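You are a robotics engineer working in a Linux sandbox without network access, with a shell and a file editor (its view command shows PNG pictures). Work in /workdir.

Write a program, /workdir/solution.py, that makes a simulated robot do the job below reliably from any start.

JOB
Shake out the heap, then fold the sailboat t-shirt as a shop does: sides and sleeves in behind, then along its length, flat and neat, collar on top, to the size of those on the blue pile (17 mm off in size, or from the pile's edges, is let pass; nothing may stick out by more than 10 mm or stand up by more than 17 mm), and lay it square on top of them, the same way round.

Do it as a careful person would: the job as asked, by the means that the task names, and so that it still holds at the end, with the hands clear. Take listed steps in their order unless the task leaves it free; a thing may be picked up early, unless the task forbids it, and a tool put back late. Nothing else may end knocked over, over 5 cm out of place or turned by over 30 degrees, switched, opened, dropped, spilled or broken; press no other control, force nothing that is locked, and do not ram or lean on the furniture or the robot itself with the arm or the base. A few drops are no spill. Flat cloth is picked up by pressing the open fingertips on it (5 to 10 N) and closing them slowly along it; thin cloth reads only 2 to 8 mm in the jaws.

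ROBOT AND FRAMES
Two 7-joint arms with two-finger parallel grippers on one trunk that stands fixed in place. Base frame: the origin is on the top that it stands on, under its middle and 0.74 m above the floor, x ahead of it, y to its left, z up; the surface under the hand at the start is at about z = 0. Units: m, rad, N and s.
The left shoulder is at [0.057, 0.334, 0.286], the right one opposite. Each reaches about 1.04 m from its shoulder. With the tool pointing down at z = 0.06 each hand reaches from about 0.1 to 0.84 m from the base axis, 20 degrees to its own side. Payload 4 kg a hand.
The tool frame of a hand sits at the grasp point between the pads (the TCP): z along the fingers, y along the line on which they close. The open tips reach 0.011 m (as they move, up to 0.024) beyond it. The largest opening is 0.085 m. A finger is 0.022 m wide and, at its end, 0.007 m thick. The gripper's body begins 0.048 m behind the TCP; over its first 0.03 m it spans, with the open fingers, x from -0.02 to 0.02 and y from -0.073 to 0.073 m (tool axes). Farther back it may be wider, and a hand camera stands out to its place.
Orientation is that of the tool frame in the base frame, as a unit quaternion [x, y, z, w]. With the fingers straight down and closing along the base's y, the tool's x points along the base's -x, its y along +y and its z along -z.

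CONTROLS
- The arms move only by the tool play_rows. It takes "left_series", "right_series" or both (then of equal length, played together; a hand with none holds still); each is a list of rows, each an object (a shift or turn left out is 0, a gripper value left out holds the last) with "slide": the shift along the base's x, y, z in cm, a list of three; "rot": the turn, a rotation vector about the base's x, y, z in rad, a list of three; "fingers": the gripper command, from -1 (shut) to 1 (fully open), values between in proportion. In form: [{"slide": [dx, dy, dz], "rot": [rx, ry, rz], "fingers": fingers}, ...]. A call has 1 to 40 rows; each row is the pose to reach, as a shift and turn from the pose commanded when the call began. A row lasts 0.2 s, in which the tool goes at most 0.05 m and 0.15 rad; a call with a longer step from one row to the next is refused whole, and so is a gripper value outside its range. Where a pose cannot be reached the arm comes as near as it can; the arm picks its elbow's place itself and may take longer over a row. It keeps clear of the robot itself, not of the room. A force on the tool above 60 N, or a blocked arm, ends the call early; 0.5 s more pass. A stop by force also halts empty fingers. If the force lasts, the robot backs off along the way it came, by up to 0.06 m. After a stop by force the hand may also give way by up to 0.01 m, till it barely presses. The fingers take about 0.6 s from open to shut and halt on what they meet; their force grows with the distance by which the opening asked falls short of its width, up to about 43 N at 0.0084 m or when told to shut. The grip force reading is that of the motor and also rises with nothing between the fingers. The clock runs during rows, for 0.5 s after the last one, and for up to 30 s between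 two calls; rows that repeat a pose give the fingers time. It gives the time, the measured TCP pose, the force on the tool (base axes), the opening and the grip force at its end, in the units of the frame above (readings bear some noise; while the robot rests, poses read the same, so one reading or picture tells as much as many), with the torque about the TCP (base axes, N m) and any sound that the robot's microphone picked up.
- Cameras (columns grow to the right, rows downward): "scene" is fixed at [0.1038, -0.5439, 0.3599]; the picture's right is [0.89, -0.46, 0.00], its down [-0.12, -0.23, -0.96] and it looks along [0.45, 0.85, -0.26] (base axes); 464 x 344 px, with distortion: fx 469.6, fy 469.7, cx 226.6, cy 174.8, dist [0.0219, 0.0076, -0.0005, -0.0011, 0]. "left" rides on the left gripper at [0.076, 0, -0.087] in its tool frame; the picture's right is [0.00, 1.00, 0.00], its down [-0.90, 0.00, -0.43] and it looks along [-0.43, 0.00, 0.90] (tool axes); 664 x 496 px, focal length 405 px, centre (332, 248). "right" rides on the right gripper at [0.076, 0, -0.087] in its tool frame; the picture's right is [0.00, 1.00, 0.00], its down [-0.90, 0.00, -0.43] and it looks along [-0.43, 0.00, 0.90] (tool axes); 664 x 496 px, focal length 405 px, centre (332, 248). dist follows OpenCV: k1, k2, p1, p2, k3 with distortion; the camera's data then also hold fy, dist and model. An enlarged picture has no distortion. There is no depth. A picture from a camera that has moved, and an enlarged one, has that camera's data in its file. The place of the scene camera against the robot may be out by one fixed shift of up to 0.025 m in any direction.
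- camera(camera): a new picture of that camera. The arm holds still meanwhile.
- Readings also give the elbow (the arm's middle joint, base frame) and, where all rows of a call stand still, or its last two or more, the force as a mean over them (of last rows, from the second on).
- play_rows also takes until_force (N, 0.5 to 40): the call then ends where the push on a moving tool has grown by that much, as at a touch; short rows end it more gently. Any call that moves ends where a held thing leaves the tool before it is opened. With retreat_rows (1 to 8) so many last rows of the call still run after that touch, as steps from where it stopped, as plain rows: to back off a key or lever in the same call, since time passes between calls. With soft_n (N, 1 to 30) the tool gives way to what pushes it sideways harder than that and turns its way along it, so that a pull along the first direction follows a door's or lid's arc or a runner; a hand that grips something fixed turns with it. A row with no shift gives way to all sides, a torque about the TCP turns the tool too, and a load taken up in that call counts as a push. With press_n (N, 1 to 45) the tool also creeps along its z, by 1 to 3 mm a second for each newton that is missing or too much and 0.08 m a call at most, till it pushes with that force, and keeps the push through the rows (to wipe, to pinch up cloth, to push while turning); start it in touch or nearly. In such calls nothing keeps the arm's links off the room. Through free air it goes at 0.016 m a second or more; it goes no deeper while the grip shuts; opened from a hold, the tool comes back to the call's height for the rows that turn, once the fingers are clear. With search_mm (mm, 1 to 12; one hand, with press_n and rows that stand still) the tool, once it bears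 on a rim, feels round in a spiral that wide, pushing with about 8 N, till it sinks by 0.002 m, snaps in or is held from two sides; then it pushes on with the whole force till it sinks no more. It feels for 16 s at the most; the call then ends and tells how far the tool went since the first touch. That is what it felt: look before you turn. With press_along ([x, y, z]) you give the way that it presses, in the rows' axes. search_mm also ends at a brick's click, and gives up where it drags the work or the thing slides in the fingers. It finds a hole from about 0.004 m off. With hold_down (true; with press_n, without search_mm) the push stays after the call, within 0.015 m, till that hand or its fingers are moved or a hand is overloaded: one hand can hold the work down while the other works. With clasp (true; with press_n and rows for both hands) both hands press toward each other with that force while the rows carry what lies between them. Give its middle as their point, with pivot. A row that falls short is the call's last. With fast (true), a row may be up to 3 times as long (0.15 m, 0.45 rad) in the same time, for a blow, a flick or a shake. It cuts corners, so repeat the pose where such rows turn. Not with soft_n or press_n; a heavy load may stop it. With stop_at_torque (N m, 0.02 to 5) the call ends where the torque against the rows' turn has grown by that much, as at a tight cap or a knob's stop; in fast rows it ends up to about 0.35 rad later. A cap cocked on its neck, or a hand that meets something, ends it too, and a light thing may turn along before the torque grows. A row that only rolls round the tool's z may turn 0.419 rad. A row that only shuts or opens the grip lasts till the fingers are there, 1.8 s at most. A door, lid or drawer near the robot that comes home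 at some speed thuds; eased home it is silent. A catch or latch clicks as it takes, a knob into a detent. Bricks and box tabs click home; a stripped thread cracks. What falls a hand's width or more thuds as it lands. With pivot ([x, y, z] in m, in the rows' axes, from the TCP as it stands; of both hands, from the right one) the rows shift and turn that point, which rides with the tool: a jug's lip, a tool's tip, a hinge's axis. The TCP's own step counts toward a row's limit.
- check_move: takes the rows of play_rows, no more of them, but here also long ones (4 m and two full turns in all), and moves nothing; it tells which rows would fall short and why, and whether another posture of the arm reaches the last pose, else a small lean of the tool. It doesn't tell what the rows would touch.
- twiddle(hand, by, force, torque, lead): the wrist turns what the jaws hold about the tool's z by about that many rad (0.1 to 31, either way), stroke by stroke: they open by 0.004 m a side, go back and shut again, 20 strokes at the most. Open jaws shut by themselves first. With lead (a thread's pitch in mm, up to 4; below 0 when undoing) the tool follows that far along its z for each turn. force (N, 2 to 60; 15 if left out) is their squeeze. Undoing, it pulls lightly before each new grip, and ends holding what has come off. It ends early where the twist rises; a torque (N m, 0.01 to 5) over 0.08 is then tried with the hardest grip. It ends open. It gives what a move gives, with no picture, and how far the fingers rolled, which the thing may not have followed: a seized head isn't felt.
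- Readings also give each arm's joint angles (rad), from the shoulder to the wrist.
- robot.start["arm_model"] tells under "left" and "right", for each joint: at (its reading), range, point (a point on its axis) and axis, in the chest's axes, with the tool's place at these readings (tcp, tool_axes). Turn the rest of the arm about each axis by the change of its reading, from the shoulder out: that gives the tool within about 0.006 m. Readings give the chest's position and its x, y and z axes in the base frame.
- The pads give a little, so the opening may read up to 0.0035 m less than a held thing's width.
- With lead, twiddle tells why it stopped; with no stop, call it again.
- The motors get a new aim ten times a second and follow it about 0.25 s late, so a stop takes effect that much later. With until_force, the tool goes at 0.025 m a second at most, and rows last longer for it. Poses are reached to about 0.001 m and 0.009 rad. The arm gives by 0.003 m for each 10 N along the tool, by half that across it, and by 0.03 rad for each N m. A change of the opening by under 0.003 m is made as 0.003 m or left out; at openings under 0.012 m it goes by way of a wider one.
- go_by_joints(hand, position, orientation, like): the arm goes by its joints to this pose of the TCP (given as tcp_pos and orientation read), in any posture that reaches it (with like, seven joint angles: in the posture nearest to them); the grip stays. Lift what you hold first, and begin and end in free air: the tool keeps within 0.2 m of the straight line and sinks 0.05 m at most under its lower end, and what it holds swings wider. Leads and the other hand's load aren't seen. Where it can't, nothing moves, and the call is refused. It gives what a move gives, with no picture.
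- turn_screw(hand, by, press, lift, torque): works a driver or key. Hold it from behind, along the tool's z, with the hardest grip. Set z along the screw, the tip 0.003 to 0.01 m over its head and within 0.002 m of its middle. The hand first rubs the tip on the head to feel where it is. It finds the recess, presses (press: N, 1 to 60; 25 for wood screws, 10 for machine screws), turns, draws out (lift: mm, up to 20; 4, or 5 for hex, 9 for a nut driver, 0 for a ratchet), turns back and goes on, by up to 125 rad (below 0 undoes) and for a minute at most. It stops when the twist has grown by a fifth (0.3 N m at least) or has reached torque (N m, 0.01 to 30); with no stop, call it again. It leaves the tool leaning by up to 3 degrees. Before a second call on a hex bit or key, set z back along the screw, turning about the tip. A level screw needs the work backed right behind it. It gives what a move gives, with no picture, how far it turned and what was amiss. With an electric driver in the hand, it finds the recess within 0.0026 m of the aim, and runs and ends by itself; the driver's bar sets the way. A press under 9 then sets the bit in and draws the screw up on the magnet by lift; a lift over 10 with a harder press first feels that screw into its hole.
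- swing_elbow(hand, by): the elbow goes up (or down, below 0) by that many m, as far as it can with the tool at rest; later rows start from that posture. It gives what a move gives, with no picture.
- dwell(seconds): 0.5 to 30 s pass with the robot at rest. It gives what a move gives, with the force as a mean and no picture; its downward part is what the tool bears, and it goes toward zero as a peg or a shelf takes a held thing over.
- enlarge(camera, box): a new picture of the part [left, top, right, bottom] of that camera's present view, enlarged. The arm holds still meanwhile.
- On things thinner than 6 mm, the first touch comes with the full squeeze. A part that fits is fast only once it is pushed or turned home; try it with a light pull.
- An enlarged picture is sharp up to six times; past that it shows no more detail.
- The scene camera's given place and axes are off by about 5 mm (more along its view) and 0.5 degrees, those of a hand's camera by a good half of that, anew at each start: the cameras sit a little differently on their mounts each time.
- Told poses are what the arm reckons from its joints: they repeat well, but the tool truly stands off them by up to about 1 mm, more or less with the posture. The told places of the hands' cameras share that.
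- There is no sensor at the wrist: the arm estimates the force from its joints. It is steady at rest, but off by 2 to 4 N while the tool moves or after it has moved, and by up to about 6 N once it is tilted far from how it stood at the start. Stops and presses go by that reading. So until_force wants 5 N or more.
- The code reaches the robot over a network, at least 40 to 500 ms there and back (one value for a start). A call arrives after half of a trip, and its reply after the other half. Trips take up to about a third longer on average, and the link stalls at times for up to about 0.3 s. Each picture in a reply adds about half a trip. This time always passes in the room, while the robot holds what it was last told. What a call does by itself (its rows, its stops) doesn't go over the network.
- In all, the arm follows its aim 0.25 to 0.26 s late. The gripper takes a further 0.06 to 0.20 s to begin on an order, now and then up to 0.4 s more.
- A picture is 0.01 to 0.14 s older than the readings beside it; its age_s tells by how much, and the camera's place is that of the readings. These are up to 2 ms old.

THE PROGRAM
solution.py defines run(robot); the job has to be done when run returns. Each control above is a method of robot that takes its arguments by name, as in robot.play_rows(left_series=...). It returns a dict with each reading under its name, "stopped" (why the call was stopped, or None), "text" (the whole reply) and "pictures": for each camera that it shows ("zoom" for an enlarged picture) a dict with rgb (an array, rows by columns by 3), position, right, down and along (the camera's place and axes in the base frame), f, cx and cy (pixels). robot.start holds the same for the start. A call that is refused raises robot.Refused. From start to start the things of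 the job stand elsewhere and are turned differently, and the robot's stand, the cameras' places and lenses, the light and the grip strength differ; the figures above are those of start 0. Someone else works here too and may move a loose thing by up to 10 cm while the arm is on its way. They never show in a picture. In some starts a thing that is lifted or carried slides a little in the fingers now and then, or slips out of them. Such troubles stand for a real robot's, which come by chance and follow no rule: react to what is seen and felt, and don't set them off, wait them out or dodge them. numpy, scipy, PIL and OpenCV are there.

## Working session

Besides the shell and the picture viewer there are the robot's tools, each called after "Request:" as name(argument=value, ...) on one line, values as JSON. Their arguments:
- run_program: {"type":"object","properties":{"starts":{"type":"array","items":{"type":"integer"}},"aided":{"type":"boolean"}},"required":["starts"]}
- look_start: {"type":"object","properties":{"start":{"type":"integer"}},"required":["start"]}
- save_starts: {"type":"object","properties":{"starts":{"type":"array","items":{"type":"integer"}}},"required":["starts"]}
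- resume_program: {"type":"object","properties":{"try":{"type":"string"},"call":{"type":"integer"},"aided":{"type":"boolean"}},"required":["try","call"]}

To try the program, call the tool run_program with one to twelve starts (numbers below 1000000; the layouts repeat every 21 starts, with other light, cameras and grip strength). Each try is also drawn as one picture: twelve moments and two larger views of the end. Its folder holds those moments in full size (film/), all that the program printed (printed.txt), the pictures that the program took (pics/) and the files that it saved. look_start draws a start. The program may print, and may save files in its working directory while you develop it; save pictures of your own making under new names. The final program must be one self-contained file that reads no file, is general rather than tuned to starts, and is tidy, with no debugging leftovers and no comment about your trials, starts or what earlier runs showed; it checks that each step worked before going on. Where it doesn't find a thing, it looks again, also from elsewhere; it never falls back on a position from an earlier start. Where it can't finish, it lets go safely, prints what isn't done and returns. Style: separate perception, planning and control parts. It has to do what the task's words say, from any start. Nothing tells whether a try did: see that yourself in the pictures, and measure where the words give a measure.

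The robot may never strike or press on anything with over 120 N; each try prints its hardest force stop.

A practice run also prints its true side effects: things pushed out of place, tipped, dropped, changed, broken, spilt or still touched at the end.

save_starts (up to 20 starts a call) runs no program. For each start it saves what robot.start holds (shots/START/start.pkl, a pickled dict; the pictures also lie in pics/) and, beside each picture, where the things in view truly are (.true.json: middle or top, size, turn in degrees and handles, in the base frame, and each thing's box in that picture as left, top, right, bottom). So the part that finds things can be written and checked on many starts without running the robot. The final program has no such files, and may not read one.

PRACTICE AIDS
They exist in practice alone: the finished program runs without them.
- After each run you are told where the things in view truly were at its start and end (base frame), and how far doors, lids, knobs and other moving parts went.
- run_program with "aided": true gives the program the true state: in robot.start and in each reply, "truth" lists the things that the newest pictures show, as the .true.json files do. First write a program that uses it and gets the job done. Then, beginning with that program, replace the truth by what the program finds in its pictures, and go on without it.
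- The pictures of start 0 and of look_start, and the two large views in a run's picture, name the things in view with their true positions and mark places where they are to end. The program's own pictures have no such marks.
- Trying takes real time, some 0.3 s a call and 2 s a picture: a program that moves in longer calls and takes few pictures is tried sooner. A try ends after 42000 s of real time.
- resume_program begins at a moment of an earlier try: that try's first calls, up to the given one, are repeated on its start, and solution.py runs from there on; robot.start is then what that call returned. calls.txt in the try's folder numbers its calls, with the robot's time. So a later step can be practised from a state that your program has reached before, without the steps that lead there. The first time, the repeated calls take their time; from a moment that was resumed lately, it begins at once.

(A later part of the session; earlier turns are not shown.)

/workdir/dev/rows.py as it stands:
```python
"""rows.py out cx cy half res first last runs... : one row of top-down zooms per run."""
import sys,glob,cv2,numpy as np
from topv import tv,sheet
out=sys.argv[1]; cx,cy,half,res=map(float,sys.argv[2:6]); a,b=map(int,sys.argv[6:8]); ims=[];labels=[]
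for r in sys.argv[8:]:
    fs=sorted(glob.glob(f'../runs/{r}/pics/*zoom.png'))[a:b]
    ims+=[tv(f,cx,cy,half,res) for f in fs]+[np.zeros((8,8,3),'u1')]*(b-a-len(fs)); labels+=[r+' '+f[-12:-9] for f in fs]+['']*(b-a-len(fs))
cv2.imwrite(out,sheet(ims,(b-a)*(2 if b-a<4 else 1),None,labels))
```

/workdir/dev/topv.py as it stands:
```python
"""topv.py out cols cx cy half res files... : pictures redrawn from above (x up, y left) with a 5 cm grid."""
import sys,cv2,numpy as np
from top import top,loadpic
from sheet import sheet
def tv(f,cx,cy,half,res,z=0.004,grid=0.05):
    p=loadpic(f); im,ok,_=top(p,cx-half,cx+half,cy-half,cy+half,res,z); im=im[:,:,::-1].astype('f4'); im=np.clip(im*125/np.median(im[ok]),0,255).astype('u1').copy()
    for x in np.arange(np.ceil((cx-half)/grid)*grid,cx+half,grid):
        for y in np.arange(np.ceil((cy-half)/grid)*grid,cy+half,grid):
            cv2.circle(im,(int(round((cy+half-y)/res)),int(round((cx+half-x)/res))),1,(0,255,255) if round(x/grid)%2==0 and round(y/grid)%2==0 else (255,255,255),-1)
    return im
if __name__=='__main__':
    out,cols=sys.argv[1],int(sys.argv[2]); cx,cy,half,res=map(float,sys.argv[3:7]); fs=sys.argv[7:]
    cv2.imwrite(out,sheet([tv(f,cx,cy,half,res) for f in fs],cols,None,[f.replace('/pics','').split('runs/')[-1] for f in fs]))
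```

```bash
cd /workdir; cat src/c_space.py src/d_plan.py
```

```text
# ----------------------------------------------------------------------------
# Planning: free space, ways through it, and places to look from
#
# A path is an array of poses; a move is a dict of equally long paths by hand.
# ----------------------------------------------------------------------------

POSTS = np.array([[0.06, 0.33, 0.055, 0.34], [0.06, -0.33, 0.055, 0.34], [-0.01, 0.0, 0.05, 0.9]])  # x, y, radius, top
MARGIN = 0.012
EXTRA_LEANS = np.array([np.zeros(2)] + [r * along(a) for r in (0.2, 0.4, 0.6, 0.85) for a in np.arange(8) * np.pi / 4])
SIGHT_TILT = 0.26  # from the fingers to the middle of what the hand camera sees past them


def raised(poses, dz):
    return poses + np.array([0, 0, dz, 0, 0, 0])


def turned(poses, angle):
    return poses + np.array([0, 0, 0, angle, 0, 0])


def in_steps(move, step, turn):
    """The move cut into rows no longer than step (m) and turn (rad), and each row's place along the old paths."""
    counts = 1
    for path in move.values():
        change = np.diff(path, axis=0)
        angles = np.abs(change[:, 3]) + np.linalg.norm(change[:, 4:], axis=1)
        lengths = np.linalg.norm(change[:, :3], axis=1) + TCP_TO_TIP * np.linalg.norm(change[:, 4:], axis=1)
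        counts = np.maximum(counts, np.ceil(np.maximum(lengths / step, angles / turn)).astype(int))
    places = np.concatenate([k + np.arange(1, n + 1) / n for k, n in enumerate(counts)])
    knots = np.arange(len(counts) + 1)
    return {hand: np.column_stack([np.interp(places, knots, column) for column in np.transpose(path)])
            for hand, path in move.items()}, places


def arm_gap(one, other):
    """The room between two arms' balls, pose by pose."""
    (a, a_radii), (b, b_radii) = one, other
    return (np.linalg.norm(a[:, :, None] - b[:, None], axis=-1) - a_radii[:, None] - b_radii).min((1, 2))


class Space:
    """Tells how much room the arms have among the table, the walls, the pile and the robot itself."""

    def __init__(self):
        self.table = None
        self.pile = None

    def room(self, hand, poses):
        """Room to spare at each pose (negative where it won't do), and the arm's balls."""
        arm = Postures(hand, poses)
        centres, radii = arm.balls()
        n = len(HAND_BALLS)
        beside = np.linalg.norm(centres[:, :n, None, :2] - POSTS[:, :2], axis=-1) - POSTS[:, 2]
        posts = np.maximum(beside, centres[:, :n, None, 2] - POSTS[:, 3]).min(-1) - radii[:n]
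        room = [arm.slack, posts.min(1), (centres[:, 1:n, 2] - radii[1:n]).min(1) + 0.01]
        if self.table is not None:
            room.append((self.table.from_walls(centres) - radii).min(1) + 0.005)
            room.append(self.table.inside(centres[:, :n]).min(1) + 0.08)
        if self.pile is not None:
            apart = np.maximum(self.pile.distance(centres[:, 1:n]) - 0.01, centres[:, 1:n, 2] - self.pile.height - 0.01)
            room.append((apart - radii[1:n]).min(1) + 0.01)
        return np.min(room, axis=0), (centres, radii)

    def pair_room(self, pairs):
        """Room to spare with both hands at each pair of poses."""
        (left, left_balls), (right, right_balls) = (self.room(hand, pairs[:, k]) for k, hand in enumerate(HANDS))
        return np.min([left, right, arm_gap(left_balls, right_balls)], axis=0)

    def leaned(self, hand, path, beside=None):
        """The path leant as little as gives the arm room (beside another arm's balls): cost, path, room, balls."""
        count, kinds = len(path), len(EXTRA_LEANS)
        extra = np.tile(EXTRA_LEANS, (count, 1, 1))
        extra[0] = np.outer(np.linspace(-0.6, 0.6, kinds), along(path[0, 3]))  # both fingertips have to touch
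        options = path[:, None] + np.pad(extra, ((0, 0), (0, 0), (4, 0)))
        room, (centres, radii) = self.room(hand, options.reshape(-1, 6))
        if beside is not None:
            room = np.minimum(room, arm_gap((centres, radii), (np.repeat(beside[0], kinds, 0), beside[1])))
        room = room.reshape(count, kinds)
        low = np.clip(1.3 - path[:, 2:3] / 0.15, 0.2, 1.0)
        cost = 300 * np.clip(MARGIN - room, 0, None) + 2 * low * (extra ** 2).sum(-1)
        total, back = cost[0], []
        for k in range(1, count):
            ways = total[:, None] + 2 * ((extra[k - 1][:, None] - extra[k]) ** 2).sum(-1)
            back.append(ways.argmin(0))
            total = ways.min(0) + cost[k]
        picks = [int(total.argmin())]
        for step in back[::-1]:
            picks.insert(0, step[picks[0]])
        chosen = np.arange(count), picks
        return total.min(), options[chosen], room[chosen].min(), (centres.reshape(count, kinds, -1, 3)[chosen], radii)

    def ways_round(self, hand, path):
        """The path with the gripper put round either way (it grips alike after a half turn), leant to fit."""
        roll = Postures(hand, path).roll
        middle = np.round(-(roll.max() + roll.min()) / 2 / np.pi)
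        options = []
        for halves in (middle - 1, middle, middle + 1):
            farthest = np.abs(roll + halves * np.pi).max()
            if farthest < 3.7 or halves == middle:
                plain = turned(path, halves * np.pi)
                cost, *rest = self.leaned(hand, plain)
                options.append((cost + 0.05 * farthest, *rest, plain))
        return options

    def fit(self, paths, wanted=1):
        """The best ways to give two paths to the hands: cost, move, room and which path each hand takes."""
        pairs = [(pair, order) for order in ((0, 1), (1, 0))
                 for pair in itertools.product(*(self.ways_round(hand, paths[k]) for hand, k in zip(HANDS, order)))]
        found = []
        for pair, order in sorted(pairs, key=lambda item: item[0][0][0] + item[0][1][0]):
            if len(found) >= wanted and pair[0][0] + pair[1][0] >= found[wanted - 1][0]:
                break
            fits = [option[:4] for option in pair]
            if arm_gap(fits[0][3], fits[1][3]).min() < MARGIN:
                for k in (0, 1, 0):
                    fits[k] = self.leaned(HANDS[k], pair[k][4], fits[1 - k][3])
            move = {hand: fitted[1] for hand, fitted in zip(HANDS, fits)}
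            rows, _ = in_steps({hand: np.vstack([path[0], path]) for hand, path in move.items()}, 0.04, 0.2)
            room = self.pair_room(np.stack([rows[hand] for hand in HANDS], 1)).min()
            crossed = np.max(move["right"][:, 1] - move["left"][:, 1])
            cost = fits[0][0] + fits[1][0] + 600 * max(0.0, -room) + 30 * max(0.0, crossed - 0.03)
            found = sorted(found + [(cost, move, room, dict(zip(HANDS, order)))], key=lambda item: item[0])
        return found[:wanted]

    def parks(self, hand):
        """Poses in which a hand waits, the one farthest from the other arm first."""
        side = 1 if hand == "left" else -1
        poses = np.array([pose(SHOULDER[hand][:2] + 0.33 * along(side * a), 0.20, side * a)
                          for a in (0.6, 0.2, -0.2, -0.6, -1.0)])
        room = self.room(hand, poses)[0]
        return poses[room >= min(0.01, room.max())]

    def way(self, start, goal, margin, seed):
        """A list of pairs of poses by which both empty hands get from one pair to another, or None.

        Where the straight way is blocked, trees of free ways are grown from both ends until they meet.
        """
        ends = np.array([start, goal])
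        tightness = self.pair_room(ends) - 0.004

        def distance(a, b):
            return np.abs((a - b) * [1, 1, 1, 0.15, 0.25, 0.25]).max((-1, -2))

        def advance(a, b):
            rows = np.linspace(a, b, int(distance(a, b) / 0.02) + 2)
            needed = np.minimum(tightness + 0.05 * distance(rows[:, None], ends), margin).min(1)
            blocked = np.flatnonzero(self.pair_room(rows) < needed)
            return rows[max(blocked[0] - 2, 0)] if len(blocked) else b

        def grow(tree, target):
            branch = tree[int(np.argmin(distance(np.array([branch[-1] for branch in tree]), target)))]
            tree.append(branch + [advance(branch[-1], target)])
            return tree[-1]

        random = np.random.default_rng(seed)
        trees, target = ([[start]], [[goal]]), goal
        for attempt in range(1500):
            first = grow(trees[attempt % 2], target)
            second = grow(trees[1 - attempt % 2], first[-1])
            if second[-1] is first[-1]:
                break
            target = start + random.random((2, 1)).round() * (goal - start)
            moved = random.random((2, 1)) < 0.7
            target = target + moved * random.normal(0, [0.15, 0.15, 0.12, 0.7, 0.25, 0.25], (2, 6))
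            target[:, 2] = np.maximum(target[:, 2], ends[:, :, 2].min())
        else:
            return None
        route = (first + second[-2::-1])[::-1 if attempt % 2 else 1]
        for _ in range(2):
            route = [p for a, b in zip(route, route[1:]) for p in np.linspace(a, b, 4)[:-1]] + route[-1:]
            short, k = route[:1], 0
            while k < len(route) - 1:
                k = next((n for n in range(len(route) - 1, k + 1, -1) if advance(route[k], route[n]) is route[n]), k + 1)
                short.append(route[k])
            route = short
        return route

    def lookouts(self, hand, points, now, height):
        """Poses from which the hand's camera sees the points, best first, with the camera's places."""
        target = (points.min(0) + points.max(0)) / 2
        offsets = [np.zeros(2)] + [r * along(a) for r in (0.1, 0.2, 0.3, 0.42) for a in np.arange(8) * np.pi / 4]
        grid = np.array([[*(target[:2] + offset), height + rise, heading] for offset in offsets
                         for rise in (0.0, 0.06, 0.12, 0.18) for heading in np.arange(-6, 6) * np.pi / 6])
        place = grid[:, :3]
        aim = target - place
        slant = np.arctan2(np.linalg.norm(aim[:, :2], axis=1), -aim[:, 2])
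        lean = -SIGHT_TILT * along(grid[:, 3]).T - aim[:, :2] * (slant / (np.linalg.norm(aim[:, :2], axis=1) + 1e-9))[:, None]
        poses = np.column_stack([grid, lean])
        tcp, axes = tool_frames(poses)
        poses[:, :3] += place - (tcp + axes @ CAMERA_PLACE)
        poses[:, 3] -= 2 * np.pi * np.round(Postures(hand, poses).roll / (2 * np.pi))
        room, (centres, radii) = self.room(hand, poses)
        rays = (points[None] - place[:, None]) @ axes @ CAMERA_AXES.T
        x, y = rays[..., 0] / rays[..., 2], rays[..., 1] / rays[..., 2]
        missed = 1 - ((np.abs(x) < 0.76) & (y > -0.57) & clear_of_fingers(x * 1.05, y + 0.02)).mean(1)
        cost = (10 * missed + (missed > 0) + slant + 1.5 * (place[:, 2] - height) + 0.04 * np.abs(poses[:, 3] - now[3])
                + 0.1 * np.linalg.norm(poses[:, 4:], axis=1))
        order = [k for k in np.argsort(cost) if room[k] > 0.012]
        return [(cost[k], poses[k], place[k], (centres[k:k + 1], radii)) for k in order]

    def viewpoints(self, points, now, height, pair):
        """Poses for both hands to look at the points, and the hands that look (two, apart, if pair), best first."""
        def hides(place, balls):
            centres, radii = balls[0][0], balls[1]
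            rays = points - place
            share = np.clip((centres - place) @ rays.T / (rays ** 2).sum(1), 0, 1)
            distance = np.linalg.norm(place + share[..., None] * rays - centres[:, None], axis=-1)
            return (distance < radii[:, None] + 0.015).any()

        lookouts = {hand: self.lookouts(hand, points, now[hand], height) for hand in HANDS}
        ranked = sorted(((item, hand) for hand in HANDS for item in lookouts[hand][:40]), key=lambda e: e[0][0])
        for (_, first, place, balls), hand in ranked:
            other = OTHER[hand]
            if pair:
                for _, second, there, its_balls in lookouts[other][:250]:
                    if (np.linalg.norm(there[:2] - place[:2]) > 0.19 and arm_gap(balls, its_balls)[0] > 0.03
                            and not hides(place, its_balls) and not hides(there, balls)):
                        return {hand: first, other: second}, [hand, other]
            else:
                for rest in (now[other], *self.parks(other)):
                    its_balls = Postures(other, rest).balls()
                    if rest[2] > 0.15 and arm_gap(balls, its_balls)[0] > 0.03 and not hides(place, its_balls):
                        return {hand: first, other: rest}, [hand]
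        raise Failure("no place to look from was found")


# ----------------------------------------------------------------------------
# Planning: the steps
#
# Places on the shirt are (x, y): from its middle line, and up from its hem.
# ----------------------------------------------------------------------------

SHIRT_WIDTH, SHIRT_LENGTH = 0.322, 0.437
HALF_OUTLINE = np.array([[0.161, 0.0], [0.161, 0.255], [0.2, 0.228], [0.255, 0.285], [0.19, 0.345], [0.125, 0.40],
                         [0.052, 0.437]])
ON_TABLE, LAID = 0.004, 0.012
PILE_TOP = 0.042
LEVEL = np.zeros(2)


class Grip:
    """A pinch across the cloth's edge: where the fingers meet, and the direction that leads off the cloth."""

    def __init__(self, place, outward, z=ON_TABLE, lean=0.0):
        self.place, self.outward = place, outward
        self.pose = pose(place, z, bearing(outward) + np.pi / 2, lean * outward)


class Step:
    """What two hands do from pinch to release; Space.fit decides which hand takes which path.

    With sweep the inner finger stays where it is and the outer one comes to it. A step with a shake
    has it at that knot of its paths.
    """

    def __init__(self, grips, paths, opening, sweep=False, pace=0.045, shake=None):
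        self.grips, self.paths, self.opening = grips, paths, opening
        self.sweep, self.pace, self.shake = sweep, pace, shake


def carry_over(grips, stations, half, final_turns=(0.0, 0.0), lift=0.08):
    """Two paths that lift two grips and take them side by side through stations (middle, z, direction, lean).

    The first grip ends on the left of the stations' direction; the fingers end closing along that
    direction, but for final_turns. The first station is knot 8.
    """
    first_middle, first_z, direction, first_lean = stations[0]
    middle, span = (grips[0].place + grips[1].place) / 2, grips[0].place - grips[1].place
    turn = wrap(bearing(left_of(direction)) - bearing(span))
    paths = []
    for side, grip, final_turn in zip((1, -1), grips, final_turns):
        heading = grip.pose[3]
        change = turn + wrap(2 * (bearing(direction) + np.pi / 2 + final_turn - heading - turn)) / 2
        knots = [grip.pose, pose(grip.place, lift, heading, grip.pose[4:] / 2)]
        for share in np.arange(1, 7) / 7:
            apart = np.linalg.norm(span) / 2 * (1 - share) + half * share
            place = middle + share * (first_middle - middle) + side * apart * along(bearing(span) + share * turn)
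            lean = share * first_lean + max(0.0, 0.5 - share) * grip.pose[4:]
            knots.append(pose(place, lift + (first_z - lift) * share ** 0.5, heading + share * change, lean))
        knots += [pose(place + side * half * left_of(way), z, heading + change + wrap(bearing(way) - bearing(direction)), lean)
                  for place, z, way, lean in stations]
        paths.append(np.array(knots))
    return paths


def lay_down(grips, half, end, direction, drop, back=False):
    """Hangs the shirt from two grips, shakes it, and lays it down on a slope that ends at end."""
    run = drop + 0.02
    stations = [(end - 0.62 * run * direction, drop + 0.03, direction, LEVEL)]
    stations += [(end - share * run * direction, LAID + share * (drop - LAID), direction, LEVEL)
                 for share in (1.0, 0.75, 0.5, 0.25, 0.0)]
    if back:
        stations[-2:] = [(end - 0.06 * direction, 0.11, direction, LEVEL), (end - 0.02 * direction, 0.10, direction, LEVEL),
                         (end - 0.11 * direction, 0.015, direction, LEVEL)]
    return Step(grips, carry_over(grips, stations, half), 0.05, shake=8)


def fold_over(grip, end, end_z, lean, rise=0.88):
    """A path that goes up and down at about 45 degrees, so that the flap does not pull at the rest."""
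    share = np.linspace(0, 1, 7)
    start_z, span = grip.pose[2], end - grip.place
    z = start_z + share * (end_z - start_z) + rise * np.linalg.norm(span) * np.minimum(share, 1 - share)
    leans = np.outer(np.clip(1.25 * share, 0, 1), lean * unit(span) - grip.pose[4:]) + grip.pose[4:]
    return np.column_stack([grip.place + np.outer(share, span), z, np.full(7, grip.pose[3]), leans])


def fold_side(grips, body, side, half_width, lean=0.4, rise=0.88, sleeve_z=0.018):
    """Folds one side, held at the hem and at the sleeve, in over the back."""
    paths = []
    for grip, end_z in zip(grips, (LAID, sleeve_z)):
        x, y = body.local(grip.place)
        paths.append(fold_over(grip, body.at(2 * side * (half_width - 0.002) - x, y), end_z, lean, rise))
    return Step(grips, paths, 0.036, sweep=True, pace=0.025)


def fold_length(grips, strip, line, lean=0.4, rise=0.88):
    """Folds the strip, held at one end, about a line across it (in the strip's frame)."""
    paths = []
    for grip in grips:
        x, y = strip.local(grip.place)
        paths.append(fold_over(grip, strip.at(x, 2 * line - y), 0.024, lean, rise))
    return Step(grips, paths, 0.04, sweep=True, pace=0.03)


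def flip_onto(grips, packet, pile, lean=0.3):
    """Lifts the packet, collar underneath, by its fold, and lays it on the pile with the collar landing first."""
    x, y = packet.local(np.array([grip.place for grip in grips])).T
    hanging = packet.length / 2 - y.mean()
    direction = -pile.up
    end = pile.at(0.0, packet.length / 2 - hanging)
    run = hanging + 0.03
    stations = [(end - run * direction, PILE_TOP + hanging + 0.04, direction, LEVEL)]
    stations += [(end - share * run * direction, PILE_TOP + 0.02 + share ** 0.9 * (hanging - 0.01), direction,
                  (1 - share) * lean * direction) for share in (1.0, 0.75, 0.5, 0.25, 0.0)]
    order = np.argsort(x)
    grips = [grips[k] for k in order]
    turns = [wrap(bearing(grip.outward) - bearing(-packet.up)) for grip in grips]
    return Step(grips, carry_over(grips, stations, np.ptp(x) / 2, [-t for t in turns]), 0.05, pace=0.03)


# ----------------------------------------------------------------------------
# Planning: where on the table to work
# ----------------------------------------------------------------------------

def dense(polygon, spacing=0.04):
    return np.concatenate([np.linspace(a, b, int(np.linalg.norm(b - a) / spacing) + 2)[:-1]
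                           for a, b in zip(polygon, np.roll(polygon, -1, 0))])


def mirrored(half):
    return np.vstack([half, (half * [-1, 1])[::-1]])


def clearance(space, xy):
    """How far points on the table are from its edges, the walls, the pile and the robot."""
    posts = (np.linalg.norm(xy[..., None, :] - POSTS[:, :2], axis=-1) - POSTS[:, 2]).min(-1)
    return np.min([space.pile.distance(xy) - 0.015, space.table.inside(xy), space.table.from_walls(xy) - 0.01,
                   posts - 0.02, xy[..., 0] - 0.08], axis=0)


def clear_places(space, shape, angle, enough=0.03, most=3):
    """A few places, well apart, for a shape's origin, with the clearance that the shape has at each."""
    grid = np.mgrid[0.1:0.85:0.01, -0.6:0.6:0.01].reshape(2, -1).T
    grid = grid[clearance(space, grid) > 0.08]
    room = clearance(space, grid[:, None] + Box(LEVEL, angle, 0, 0).at(*shape.T)).min(1)
    merit = np.minimum(room, enough) + 0.1 * room - 0.03 * np.linalg.norm(grid - [0.4, 0.0], axis=1)
    places = []
    for k in np.argsort(-merit):
        if len(places) == most or merit[k] < merit.max() - 0.015:
            break
        if all(np.linalg.norm(grid[k] - place) > 0.04 for place, _ in places):
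            places.append((grid[k], room[k]))
    return places


def on_shirt(body, x, y):
    return body.at(x, y - body.length / 2)


def hem_lay(grips, body):
    """Lays the shirt, held at the hem, face down on a site; the first grip is on the left as seen from its back."""
    return lay_down(grips, 0.153, on_shirt(body, 0.0, 0.008), -body.up, 0.44)


def folding_cost(space, body):
    """How awkward it is for the arms to lay the shirt on a site, fold it there and take it to the pile."""
    def grips(x, y, direction, skew, *rest):
        return [Grip(on_shirt(body, side * x, y), rotated(direction, side * skew), *rest) for side in (1, -1)]

    packet = Box(on_shirt(body, 0.0, 0.323), body.angle, space.pile.width, space.pile.length)
    plans = [[path[8:] for path in hem_lay(grips(0.153, 0.008, -body.up, 0.0), body).paths],
             fold_length(grips(0.066, 0.024, -body.up, 0.37), body, -0.008).paths,
             flip_onto(grips(0.066, 0.22, -body.up, 0.2, LAID, 0.3), packet, space.pile).paths]
    for side in (1, -1):
        held = [Grip(on_shirt(body, side * x, y), side * body.right) for x, y in ((0.137, 0.013), (0.227, 0.285))]
        plans.append(fold_side(held, body, side, 0.0915).paths)
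    return sum(space.fit(paths)[0][0] for paths in plans)


def choose_site(space):
    """Where the shirt is to lie for folding, as a Box."""
    shape = dense(mirrored(HALF_OUTLINE)) - [0.0, SHIRT_LENGTH / 2]
    sites = [(room, Box(place, angle, SHIRT_WIDTH, SHIRT_LENGTH)) for angle in np.radians(np.arange(0, 360, 10))
             for place, room in clear_places(space, shape, angle)]
    sites.sort(key=lambda site: -site[0])
    return min(sites[:40], key=lambda site: folding_cost(space, site[1]) + 1000 * max(0.0, 0.025 - site[0]))[1]


def hem_grips(corners, print_way):
    """Grips on the two corners of the hem, first the one on the left of the way that the print will face."""
    corners = sorted(corners, key=lambda corner: -corner @ left_of(print_way))
    across = unit(corners[0] - corners[1])
    return [Grip(corner, rotated(side * across, np.pi / 2)) for corner, side in zip(corners, (1, -1))]


def choose_first_lay(space, grips, face_up, body, back=False):
    """The step that shakes the heap out, and the Box round where the shirt then lies."""
    shape = dense(mirrored(np.array([[0.18, -0.27], [0.17, -0.08], [0.22, -0.04], [0.22, 0.02]])))
    now = bearing(grips[0].place - grips[1].place) - np.pi / 2
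    options = []
    for angle in now + np.radians(np.arange(-150, 151, 15)):
        way = along(angle)
        for end, room in clear_places(space, shape, angle, most=2):
            step = lay_down(grips, 0.195, end, way, 0.30, back)
            corners = [end - 0.235 * way + side * 0.15 * left_of(way) for side in (1, -1)]
            following = hem_lay(hem_grips(corners, way if face_up else -way), body)
            cost = space.fit(step.paths)[0][0] + space.fit(following.paths)[0][0] + 500 * max(0.0, 0.02 - room)
            options.append((cost + 0.3 * abs(angle - now), step, Box(end - 0.12 * way, angle, 0.46, 0.36)))
    return min(options, key=lambda option: option[0])
```

```bash
cd /workdir; cat src/e_control.py src/f_job.py; cat dev/xp.py dev/logger.py; for s in 12 33 54 3 38; do ls runs/014_start$s/pics | grep png | tr '\n' ' '; echo; done
```

```text
# ----------------------------------------------------------------------------
# Control
# ----------------------------------------------------------------------------

PRESS = 7.0
NEARLY_SHUT, EMPTY_JAWS = 0.018, 0.0007


def tip_drop(opening):
    """How much higher the fingertips stand at this opening than when shut."""
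    return 0.057 * (1 - np.sqrt(1 - ((opening / 2 - 0.005) / 0.057) ** 2))


def touching(grip, shift, opening):
    """The pose in which the open fingertips touch the cloth for a grip."""
    return raised(grip + opening * shift, 0.009 * np.linalg.norm(grip[4:]) - tip_drop(opening))


class Arms:
    """Moves the two hands and takes their pictures."""

    def __init__(self, robot, space):
        self.robot, self.space = robot, space
        self.wood = {}
        self.pose = {}
        self.read(robot.start)

    def read(self, reply):
        self.reply = reply
        for hand in HANDS:
            tcp = np.array(reply[f"{hand}_tcp_pos"], float)
            axes = Rotation.from_quat(reply[f"{hand}_orientation"]).as_matrix()
            self.pose[hand] = pose_of(tcp, axes, 0.0)
            roll = reply[f"{hand}_joint angles"][6] * (-1 if hand == "left" else 1)
            self.pose[hand][3] += 2 * np.pi * np.round((roll - Postures(hand, self.pose[hand]).roll[0]) / (2 * np.pi))

    def jaws(self, hand):
        return self.reply[f"{hand}_gripper_width"]

    def holds(self, hand):
        return EMPTY_JAWS < self.jaws(hand)

    def series(self, rows, openings=()):
        """Rows of poses as the robot takes them; openings has a width (or None) for each row."""
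        series = {}
        for hand, path in rows.items():
            (tcp,), (axes,) = tool_frames(self.pose[hand])
            tcps, frames = tool_frames(path)
            turns = Rotation.from_matrix(frames @ axes.T).as_rotvec()
            series[f"{hand}_series"] = [{"slide": (100 * (p - tcp)).tolist(), "rot": r.tolist()}
                                        for p, r in zip(tcps, turns)]
            for row, width in zip(series[f"{hand}_series"], openings):
                if width is not None:
                    row["fingers"] = float(np.clip(2 * width / FULL_OPENING - 1, -1, 1))
        return series

    def play(self, rows, openings=(), **options):
        self.read(self.robot.play_rows(**self.series(rows, openings), **options))

    def rows_in_reach(self, rows):
        """How many of the rows the robot can play as it stands."""
        short = re.findall(r"row (\d+)", self.robot.check_move(**self.series(rows))["text"])
        return min(map(int, short)) - 1 if short else len(next(iter(rows.values())))

    def can_follow(self, move):
        """Whether the robot finds the whole of a move in reach."""
        for step in (0.06, 0.1, 0.2):
            rows, places = in_steps({hand: np.vstack([self.pose[hand], path]) for hand, path in move.items()}, step, 4 * step)
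            if len(places) <= 40:
                break
        return self.rows_in_reach({hand: path[:40] for hand, path in rows.items()}) == min(len(places), 40)

    def raise_elbows(self, tolerance):
        """Swings each elbow up that has sunk away from where the planning takes it to be."""
        for hand in HANDS:
            offset = Postures(hand, self.pose[hand]).elbow[0] - self.reply[f"{hand}_elbow"]
            if np.linalg.norm(offset) > tolerance:
                try:
                    self.read(self.robot.swing_elbow(hand=hand, by=float(max(offset[2], 0.0) + 0.02)))
                except self.robot.Refused:
                    pass

    def follow(self, move, step=0.04, turn=0.14, openings=None, checked=True):
        """Goes along a move from the present poses; openings has a width (or None) for each of its poses."""
        rows, places = in_steps({hand: np.vstack([self.pose[hand], path]) for hand, path in move.items()}, step, turn)
        widths = [None if openings is None else openings[int(np.ceil(place - 1e-9)) - 1] for place in places]
        options = {"fast": True} if step > 0.048 or turn > 0.148 else {}
        done, halted_at = 0, None
        while done < len(places):
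            part = {hand: path[done:done + 40] for hand, path in rows.items()}
            count = min(40, len(places) - done)
            free = self.rows_in_reach(part) if checked else count
            end = done + (count if free == count else max(free - 1, 0))
            if end > done:
                self.play({hand: path[done:end] for hand, path in rows.items()}, widths[done:end], **options)
                short = max(np.linalg.norm(self.pose[hand][:3] - path[end - 1, :3]) for hand, path in rows.items())
                if self.reply["stopped"] or short > 0.02:
                    raise Failure(f"a move ended early ({self.reply['stopped'] or 'out of reach'})")
            if free < count:
                if halted_at == end:
                    raise Blocked("the arms cannot go on")
                self.raise_elbows(0.02)
                halted_at = end
            done = end

    def travel(self, goal, opening, lowest):
        """Brings the empty hands to poses, crossing no lower than lowest; a hand without one keeps out of the way."""
        choices = [[goal[hand]] if hand in goal else [self.pose[hand], *self.space.parks(hand)] for hand in HANDS]
        goals = np.array(list(itertools.product(*choices)))
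        goals = goals[np.argmax(self.space.pair_room(goals).clip(max=0.01))]
        for attempt in range(4):
            ends = np.array([[self.pose[hand] for hand in HANDS], goals])
            clear = ends.copy()
            clear[..., 2] = np.maximum(clear[..., 2], lowest)
            route = self.space.way(*clear, margin=0.005 + 0.01 * attempt, seed=attempt)
            if route is None:
                continue
            route = np.array([ends[0], *route, ends[1]])
            moving = np.abs(np.diff(route, axis=0)).max((1, 2)) > 0.003
            moving[-1] |= not moving.any()
            try:
                self.follow({hand: route[1:][moving, k] for k, hand in enumerate(HANDS)}, 0.08, 0.3, [opening] * moving.sum())
                return self.raise_elbows(0.05)
            except Blocked:
                continue
        raise Blocked("no free way for the arms was found")

    def take_posture(self, hand, goal):
        """Goes by the joints, to end with the elbow up and the wrist unwound."""
        arm = Postures(hand, goal)
        self.read(self.robot.go_by_joints(hand=hand, position=arm.tcp[0].tolist(), like=arm.joints(),
                                          orientation=Rotation.from_matrix(arm.axes[0]).as_quat().tolist()))

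    def picture(self, hand, points=None):
        """A View from a hand's camera; with points, enlarged to the part that holds them."""
        if points is None:
            return View(self.robot.camera(camera=hand)["pictures"][hand])
        camera = self.robot.start["pictures"][hand]
        (tcp,), (axes,) = tool_frames(self.pose[hand])
        rays = (points - tcp - axes @ CAMERA_PLACE) @ axes @ CAMERA_AXES.T
        pixels = camera["f"] * rays[:, :2] / rays[:, 2:] + [camera["cx"], camera["cy"]]
        size = np.array(camera["rgb"].shape[1::-1])
        half = size / 2 * min(1.0, np.max((np.ptp(pixels, axis=0) + 16) / size))
        middle = np.clip((pixels.min(0) + pixels.max(0)) / 2, half, size - half)
        box = [int(round(v)) for v in (*(middle - half), *(middle + half))]
        return View(self.robot.enlarge(camera=hand, box=box)["pictures"]["zoom"])

    def look(self, points, height=0.5, pair=False, lowest=0.08):
        """Views of the points from above: one, or two from places apart."""
        goal, hands = self.space.viewpoints(points, self.pose, height, pair)
        self.travel(goal, FULL_OPENING, lowest)
        return [self.picture(hand, points).balance(self.wood[hand]) for hand in hands]

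    def pinch(self, grips, opening):
        """Presses the open fingertips on the cloth and closes them slowly along it, to end at the grips' poses.

        A grip is a pose and the hand's shift from it for each metre that the jaws are open.
        """
        widths = np.r_[opening, np.linspace(opening, NEARLY_SHUT, int((opening - NEARLY_SHUT) / 0.009) + 2)]
        touch = {hand: touching(*grip, opening) for hand, grip in grips.items()}
        self.follow({hand: np.array([raised(p, 0.015), p]) for hand, p in touch.items()}, 0.045, checked=False)
        self.play({hand: self.pose[hand] + np.outer(widths - opening, shift) for hand, (_, shift) in grips.items()},
                  widths, press_n=PRESS, press_along=[0, 0, -1])
        # Shut under the press, the fingers would stall on the table before they grip hard.
        self.play({hand: np.tile(raised(self.pose[hand] - NEARLY_SHUT * shift * [1, 1, 0.5, 0, 0, 0], 0.002), (2, 1))
                   for hand, (_, shift) in grips.items()}, [0.0])

    def shake(self, direction):
        swing = np.outer([1, 1, -1, -1, 1, 1, -1, -1, 0, 0], np.r_[0.04 * direction, 0, 0, 0, 0])
        self.play({hand: self.pose[hand] + swing for hand in HANDS}, fast=True)

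    def release(self, opening=0.03):
        """Opens the fingers, the lower one staying where it is, and draws the hands back along their fingers."""
        rows = {}
        for hand in HANDS:
            here = self.pose[hand]
            axes = tool_frames(here)[1][0]
            upper = axes[:, 1] * np.clip(axes[2, 1] / 0.3, -1, 1) * (opening - self.jaws(hand)) / 2
            shifts = [upper / 2, upper, upper - 0.012 * axes[:, 2], upper - 0.03 * axes[:, 2] + 0.004 * UP,
                      upper - 0.03 * axes[:, 2] + 0.025 * UP]
            rows[hand] = here + np.pad(shifts, ((0, 0), (0, 3)))
        self.play(rows, [opening])


# ----------------------------------------------------------------------------
# The job
# ----------------------------------------------------------------------------

class Job:
    def __init__(self, robot):
        self.space = Space()
        self.arms = Arms(robot, self.space)

    def survey(self):
        """Finds the table and the pile, and returns the views taken."""
        arms = self.arms
        sides = dict(zip(HANDS, (1, -1)))
        near = {hand: pose([0.40, 0.17 * side], 0.43, 0.0) for hand, side in sides.items()}
        far = {hand: pose([0.46, 0.17 * side], 0.44, -side * (np.pi - 0.15), [-0.2, 0.0]) for hand, side in sides.items()}
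        odd = [hand for hand in HANDS if arms.reply[f"{hand}_joint angles"][1] < 0.0]
        if odd:
            arms.travel({hand: arms.pose[hand] if hand in odd else near[hand] for hand in HANDS}, FULL_OPENING, 0.2)
        for hand in odd:
            arms.take_posture(hand, near[hand])
        views = []
        for station in (near, far):
            arms.travel(station, FULL_OPENING, 0.2)
            views += [arms.picture(hand) for hand in HANDS]
        arms.wood = {hand: view.wood_colour() for hand, view in zip(HANDS, views)}
        for hand, view in zip(HANDS * 2, views):
            view.balance(arms.wood[hand])
        self.table = self.space.table = Table(views)
        return views

    def look_at(self, outline, height=0.48, z=0.004, pair=False, lowest=0.08):
        """The shirt as seen from above the outline within which it should lie."""
        points = np.pad(dense(outline, 0.12), ((0, 0), (0, 1)))
        cloths = [Cloth(view, self.table, self.space.pile, z) for view in self.arms.look(points, height, pair, lowest)]
        return cloths if pair else cloths[0]

    def approach(self, step, lowest):
        """Brings the open hands above a step's grips; gives the move from there on, and the pinch."""
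        options = self.space.fit(step.paths, 3)
        options = [option for option in options if option[0] < options[0][0] + 10]
        for _, move, _, order in options + options[:1]:
            pinch = {}
            for hand, path in move.items():
                grip = step.grips[order[hand]]
                lean = abs(path[0, 4:] @ grip.outward)
                shift = np.r_[grip.outward * np.cos(lean) * (1.0 if step.sweep else 0.1), np.sin(lean), 0, 0, 0] / 2
                pinch[hand] = path[0], shift
            above = {hand: raised(touching(*grip, step.opening), 0.045) for hand, grip in pinch.items()}
            try:
                self.arms.travel(above, step.opening, lowest)
            except Blocked:
                continue
            if self.arms.can_follow(move):
                return move, pinch
        raise Blocked("the arms cannot make the move")

    def perform(self, step, lowest=0.08):
        """Pinches the cloth, follows the step's paths and lets go."""
        arms = self.arms
        move, pinch = self.approach(step, lowest)
        arms.pinch(pinch, step.opening)
        if not all(arms.holds(hand) for hand in HANDS):
            arms.release()
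            raise Missed("a hand caught no cloth")
        done = 1
        if step.shake:
            arms.follow({hand: path[1:step.shake + 1] for hand, path in move.items()}, step.pace)
            arms.shake(left_of(unit(arms.pose["left"][:2] - arms.pose["right"][:2])))
            done = step.shake + 1
        arms.follow({hand: path[done:] for hand, path in move.items()}, step.pace)
        arms.release(0.04 if step.shake else 0.028)
"""Helpers for experiments."""
import os,sys,time,pickle,numpy as np
from sol import *
import logger
np.set_printoptions(precision=3,suppress=True,linewidth=220)
def variant(tag):
    os.makedirs('/tmp/var',exist_ok=True)
    for k in range(100):
        try: os.close(os.open(f'/tmp/var/{tag}_{k}',os.O_CREAT|os.O_EXCL)); return k
        except FileExistsError: pass
def state(r,label):
    t=r.shirt(); print('STATE',label,{k:v for k,v in t.items() if k not in('name','box')},flush=True); return t
def true_pile(r):
    for t in r.start['truth']:
        if 'folded' in t['name'] and t['centre'][2]>0.02: return Box(t['centre'][:2],np.radians(t['yaw']+90),0.18,0.22,0.031)
def assign(job,paths,verbose=True):
    """paths: two pose paths; picks hands and headings."""
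    best=None
    for order in (HANDS,HANDS[::-1]):
        rows,_=in_steps(dict(zip(order,paths)),0.04,0.2)
        rows={h:np.vstack([p[0],rows[h]]) for h,p in zip(order,paths)}
        m,room=job.space.with_best_headings(rows)
        if best is None or room>best[1]: best={h:turned(p,m[h][0,3]-p[0,3]) for h,p in zip(order,paths)},room
    if verbose: print('  plan room',round(best[1],3),{h:p[0] for h,p in best[0].items()})
    return best[0]
def grab(job,move,opening=0.055,sweeps=None):
    a=job.arms
    a.travel({h:raised(p[0],0.05) for h,p in move.items()},opening,0.14)
    a.pinch({h:p[0] for h,p in move.items()},opening,sweeps)
    print('  jaws',[a.jaws(h) for h in move])
def shake(job,d,amp=0.04,n=2,dz=0.0):
    a=job.arms; s=np.r_[amp*np.asarray(d),dz,0,0,0]
    seq=[1,1,-1,-1]*n+[0,0]
    a.play({h:a.pose[h]+np.outer(seq,s) for h in HANDS},fast=True)
def overhead(job,r,label,centre,half=0.27):
    pts=np.array([[centre[0]+dx,centre[1]+dy,0] for dx in(-half,0,half) for dy in(-half,0,half)])
    v=job.arms.look(pts,0.5)[0]; state(r,label)
    c=Cloth(v,job.table,job.space.pile); return c
def start(robot,tag,mock=False):
    if not mock: sys.stdout=open('log.txt','w',buffering=1)
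    k=variant(tag); print('variant',k,os.getcwd(),time.strftime('%X'))
    r=logger.Logged(robot); r._shirt=[t for t in robot.start['truth'] if 'sail' in t['name']][0] if robot.start.get('truth') else None
    return r,k
import sys,time,os,numpy as np
class Logged:
    """Wraps the robot: logs each call to log.txt and keeps the newest truth."""
    def __init__(s,robot):
        s._r=robot; s.start=robot.start; s.Refused=robot.Refused; s.truth=robot.start.get('truth'); s.n=0
    def shirt(s): return s._shirt
    def __getattr__(s,name):
        def call(**k):
            t=time.time(); s.n+=1
            try: o=getattr(s._r,name)(**k)
            except Exception as e: print(f'#{s.n} {name} REFUSED {e}',flush=True); raise
            for x in o.get('truth') or []:
                if 'sail' in x['name']: s._shirt=x
            opts={a:b for a,b in k.items() if not a.endswith('series') and a not in('position','orientation','like')}
            rows=len(k.get('left_series') or k.get('right_series') or [])
            line=f"#{s.n} {name} n={rows} {opts} real={time.time()-t:.0f} t={o.get('t')}"
            if 'left_tcp_pos' in o:
                for h in('left','right'):
                    if h+'_series' in k or k.get('hand')==h: line+=f" {h[0]}:{np.round(o[h+'_tcp_pos'],3).tolist()} w={o[h+'_gripper_width']:.4f} g={o[h+'_gripper_force']} F={o[h+'_ft_force']} q={np.round(o[h+'_joint angles'],1).tolist()} e={np.round(o[h+'_elbow'],2).tolist()}"
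                extra=[l for l in o['text'].split('\n') if l and not l.startswith(('t:','left_','right_','chest','left joints','right joints'))]
                if extra: line+=' !! '+' / '.join(extra)
            if name=='check_move' and 'every row' not in o['text']: line+=' !! '+o['text']
            print(line,flush=True)
            return o
        return call
000_left.png 000_right.png 000_scene.png 003_left.png 004_right.png 011_left.png 012_right.png 017_zoom.png 018_zoom.png 040_zoom.png 063_zoom.png 082_zoom.png 098_zoom.png 101_zoom.png 125_zoom.png 128_zoom.png 130_scene.png 152_zoom.png 155_zoom.png 156_scene.png 183_zoom.png 186_zoom.png 
000_left.png 000_right.png 000_scene.png 003_left.png 004_right.png 010_left.png 011_right.png 016_zoom.png 017_zoom.png 046_zoom.png 066_zoom.png 086_zoom.png 102_zoom.png 105_zoom.png 126_zoom.png 129_zoom.png 130_scene.png 148_zoom.png 151_zoom.png 152_scene.png 
000_left.png 000_right.png 000_scene.png 003_left.png 004_right.png 010_left.png 011_right.png 016_zoom.png 017_zoom.png 037_zoom.png 062_zoom.png 082_zoom.png 097_zoom.png 101_zoom.png 123_zoom.png 126_zoom.png 127_scene.png 145_zoom.png 148_zoom.png 149_scene.png 176_zoom.png 179_zoom.png 
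000_left.png 000_right.png 000_scene.png 003_left.png 004_right.png 010_left.png 011_right.png 016_zoom.png 017_zoom.png 037_zoom.png 059_zoom.png 075_zoom.png 090_zoom.png 093_zoom.png 112_zoom.png 115_zoom.png 116_scene.png 133_zoom.png 136_zoom.png 137_scene.png 
000_left.png 000_right.png 000_scene.png 007_left.png 008_right.png 014_left.png 015_right.png 020_zoom.png 021_zoom.png 048_zoom.png 075_zoom.png 091_zoom.png 106_zoom.png 109_zoom.png 123_zoom.png 126_zoom.png 127_scene.png 140_zoom.png 143_zoom.png 144_scene.png 
```

```bash
cd /workdir/dev; python rows.py /tmp/a.png 0.42 -0.08 0.33 0.0022 2 8 014_start12 014_start33 014_start54 014_start75 014_start39 014_start60; for s in 12 33 54 75 39 60 81 17 38 3; do echo -n "$s: "; grep STATE ../runs/014_start$s/log.txt | sed -E "s/STATE ([a-z0-9]+) .*'top_z': ([0-9.]+).*'lies_open': ([0-9.]+).*/\1 \2 \3/" | tr '\n' ';'; echo; done
```

```text
12: start 0.111 0.21;lay1 0.036 0.64;flat 0.024 0.93;side 0.034 0.72;strip 0.043 0.54;packet 0.047 0.28;final 0.08 0.32;patted 0.077 0.32;
33: start 0.111 0.21;lay1 0.038 0.59;flat 0.031 0.96;side 0.031 0.71;strip 0.04 0.5;packet 0.04 0.26;final 0.079 0.3;
54: start 0.111 0.21;lay1 0.036 0.64;flat 0.025 0.94;side 0.029 0.73;strip 0.035 0.53;packet 0.049 0.28;final 0.083 0.31;patted 0.079 0.31;
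75: start 0.111 0.21;lay1 0.042 0.52;flat 0.03 0.95;side 0.032 0.74;strip 0.041 0.53;packet 0.044 0.28;final 0.081 0.34;
39: start 0.111 0.21;lay1 0.036 0.64;flat 0.029 0.9;side 0.041 0.73;strip 0.041 0.53;packet 0.057 0.33;final 0.096 0.28;
60: start 0.111 0.21;lay1 0.041 0.63;flat 0.031 0.96;side 0.041 0.71;strip 0.04 0.5;packet 0.042 0.28;final 0.073 0.29;patted 0.073 0.29;
81: start 0.111 0.21;lay1 0.037 0.66;flat 0.033 0.93;side 0.034 0.75;strip 0.038 0.53;missed 0.037 0.52;missed 0.037 0.51;
17: start 0.111 0.21;lay1 0.047 0.51;flat 0.028 0.93;side 0.038 0.75;strip 0.038 0.53;missed 0.037 0.53;missed 0.038 0.53;
38: start 0.111 0.21;lay1 0.04 0.62;flat 0.031 0.94;side 0.037 0.73;strip 0.043 0.53;packet 0.037 0.28;final 0.081 0.31;
3: start 0.111 0.21;lay1 0.033 0.64;flat 0.038 0.91;side 0.036 0.69;strip 0.058 0.52;packet 0.042 0.28;final 0.09 0.31;
```

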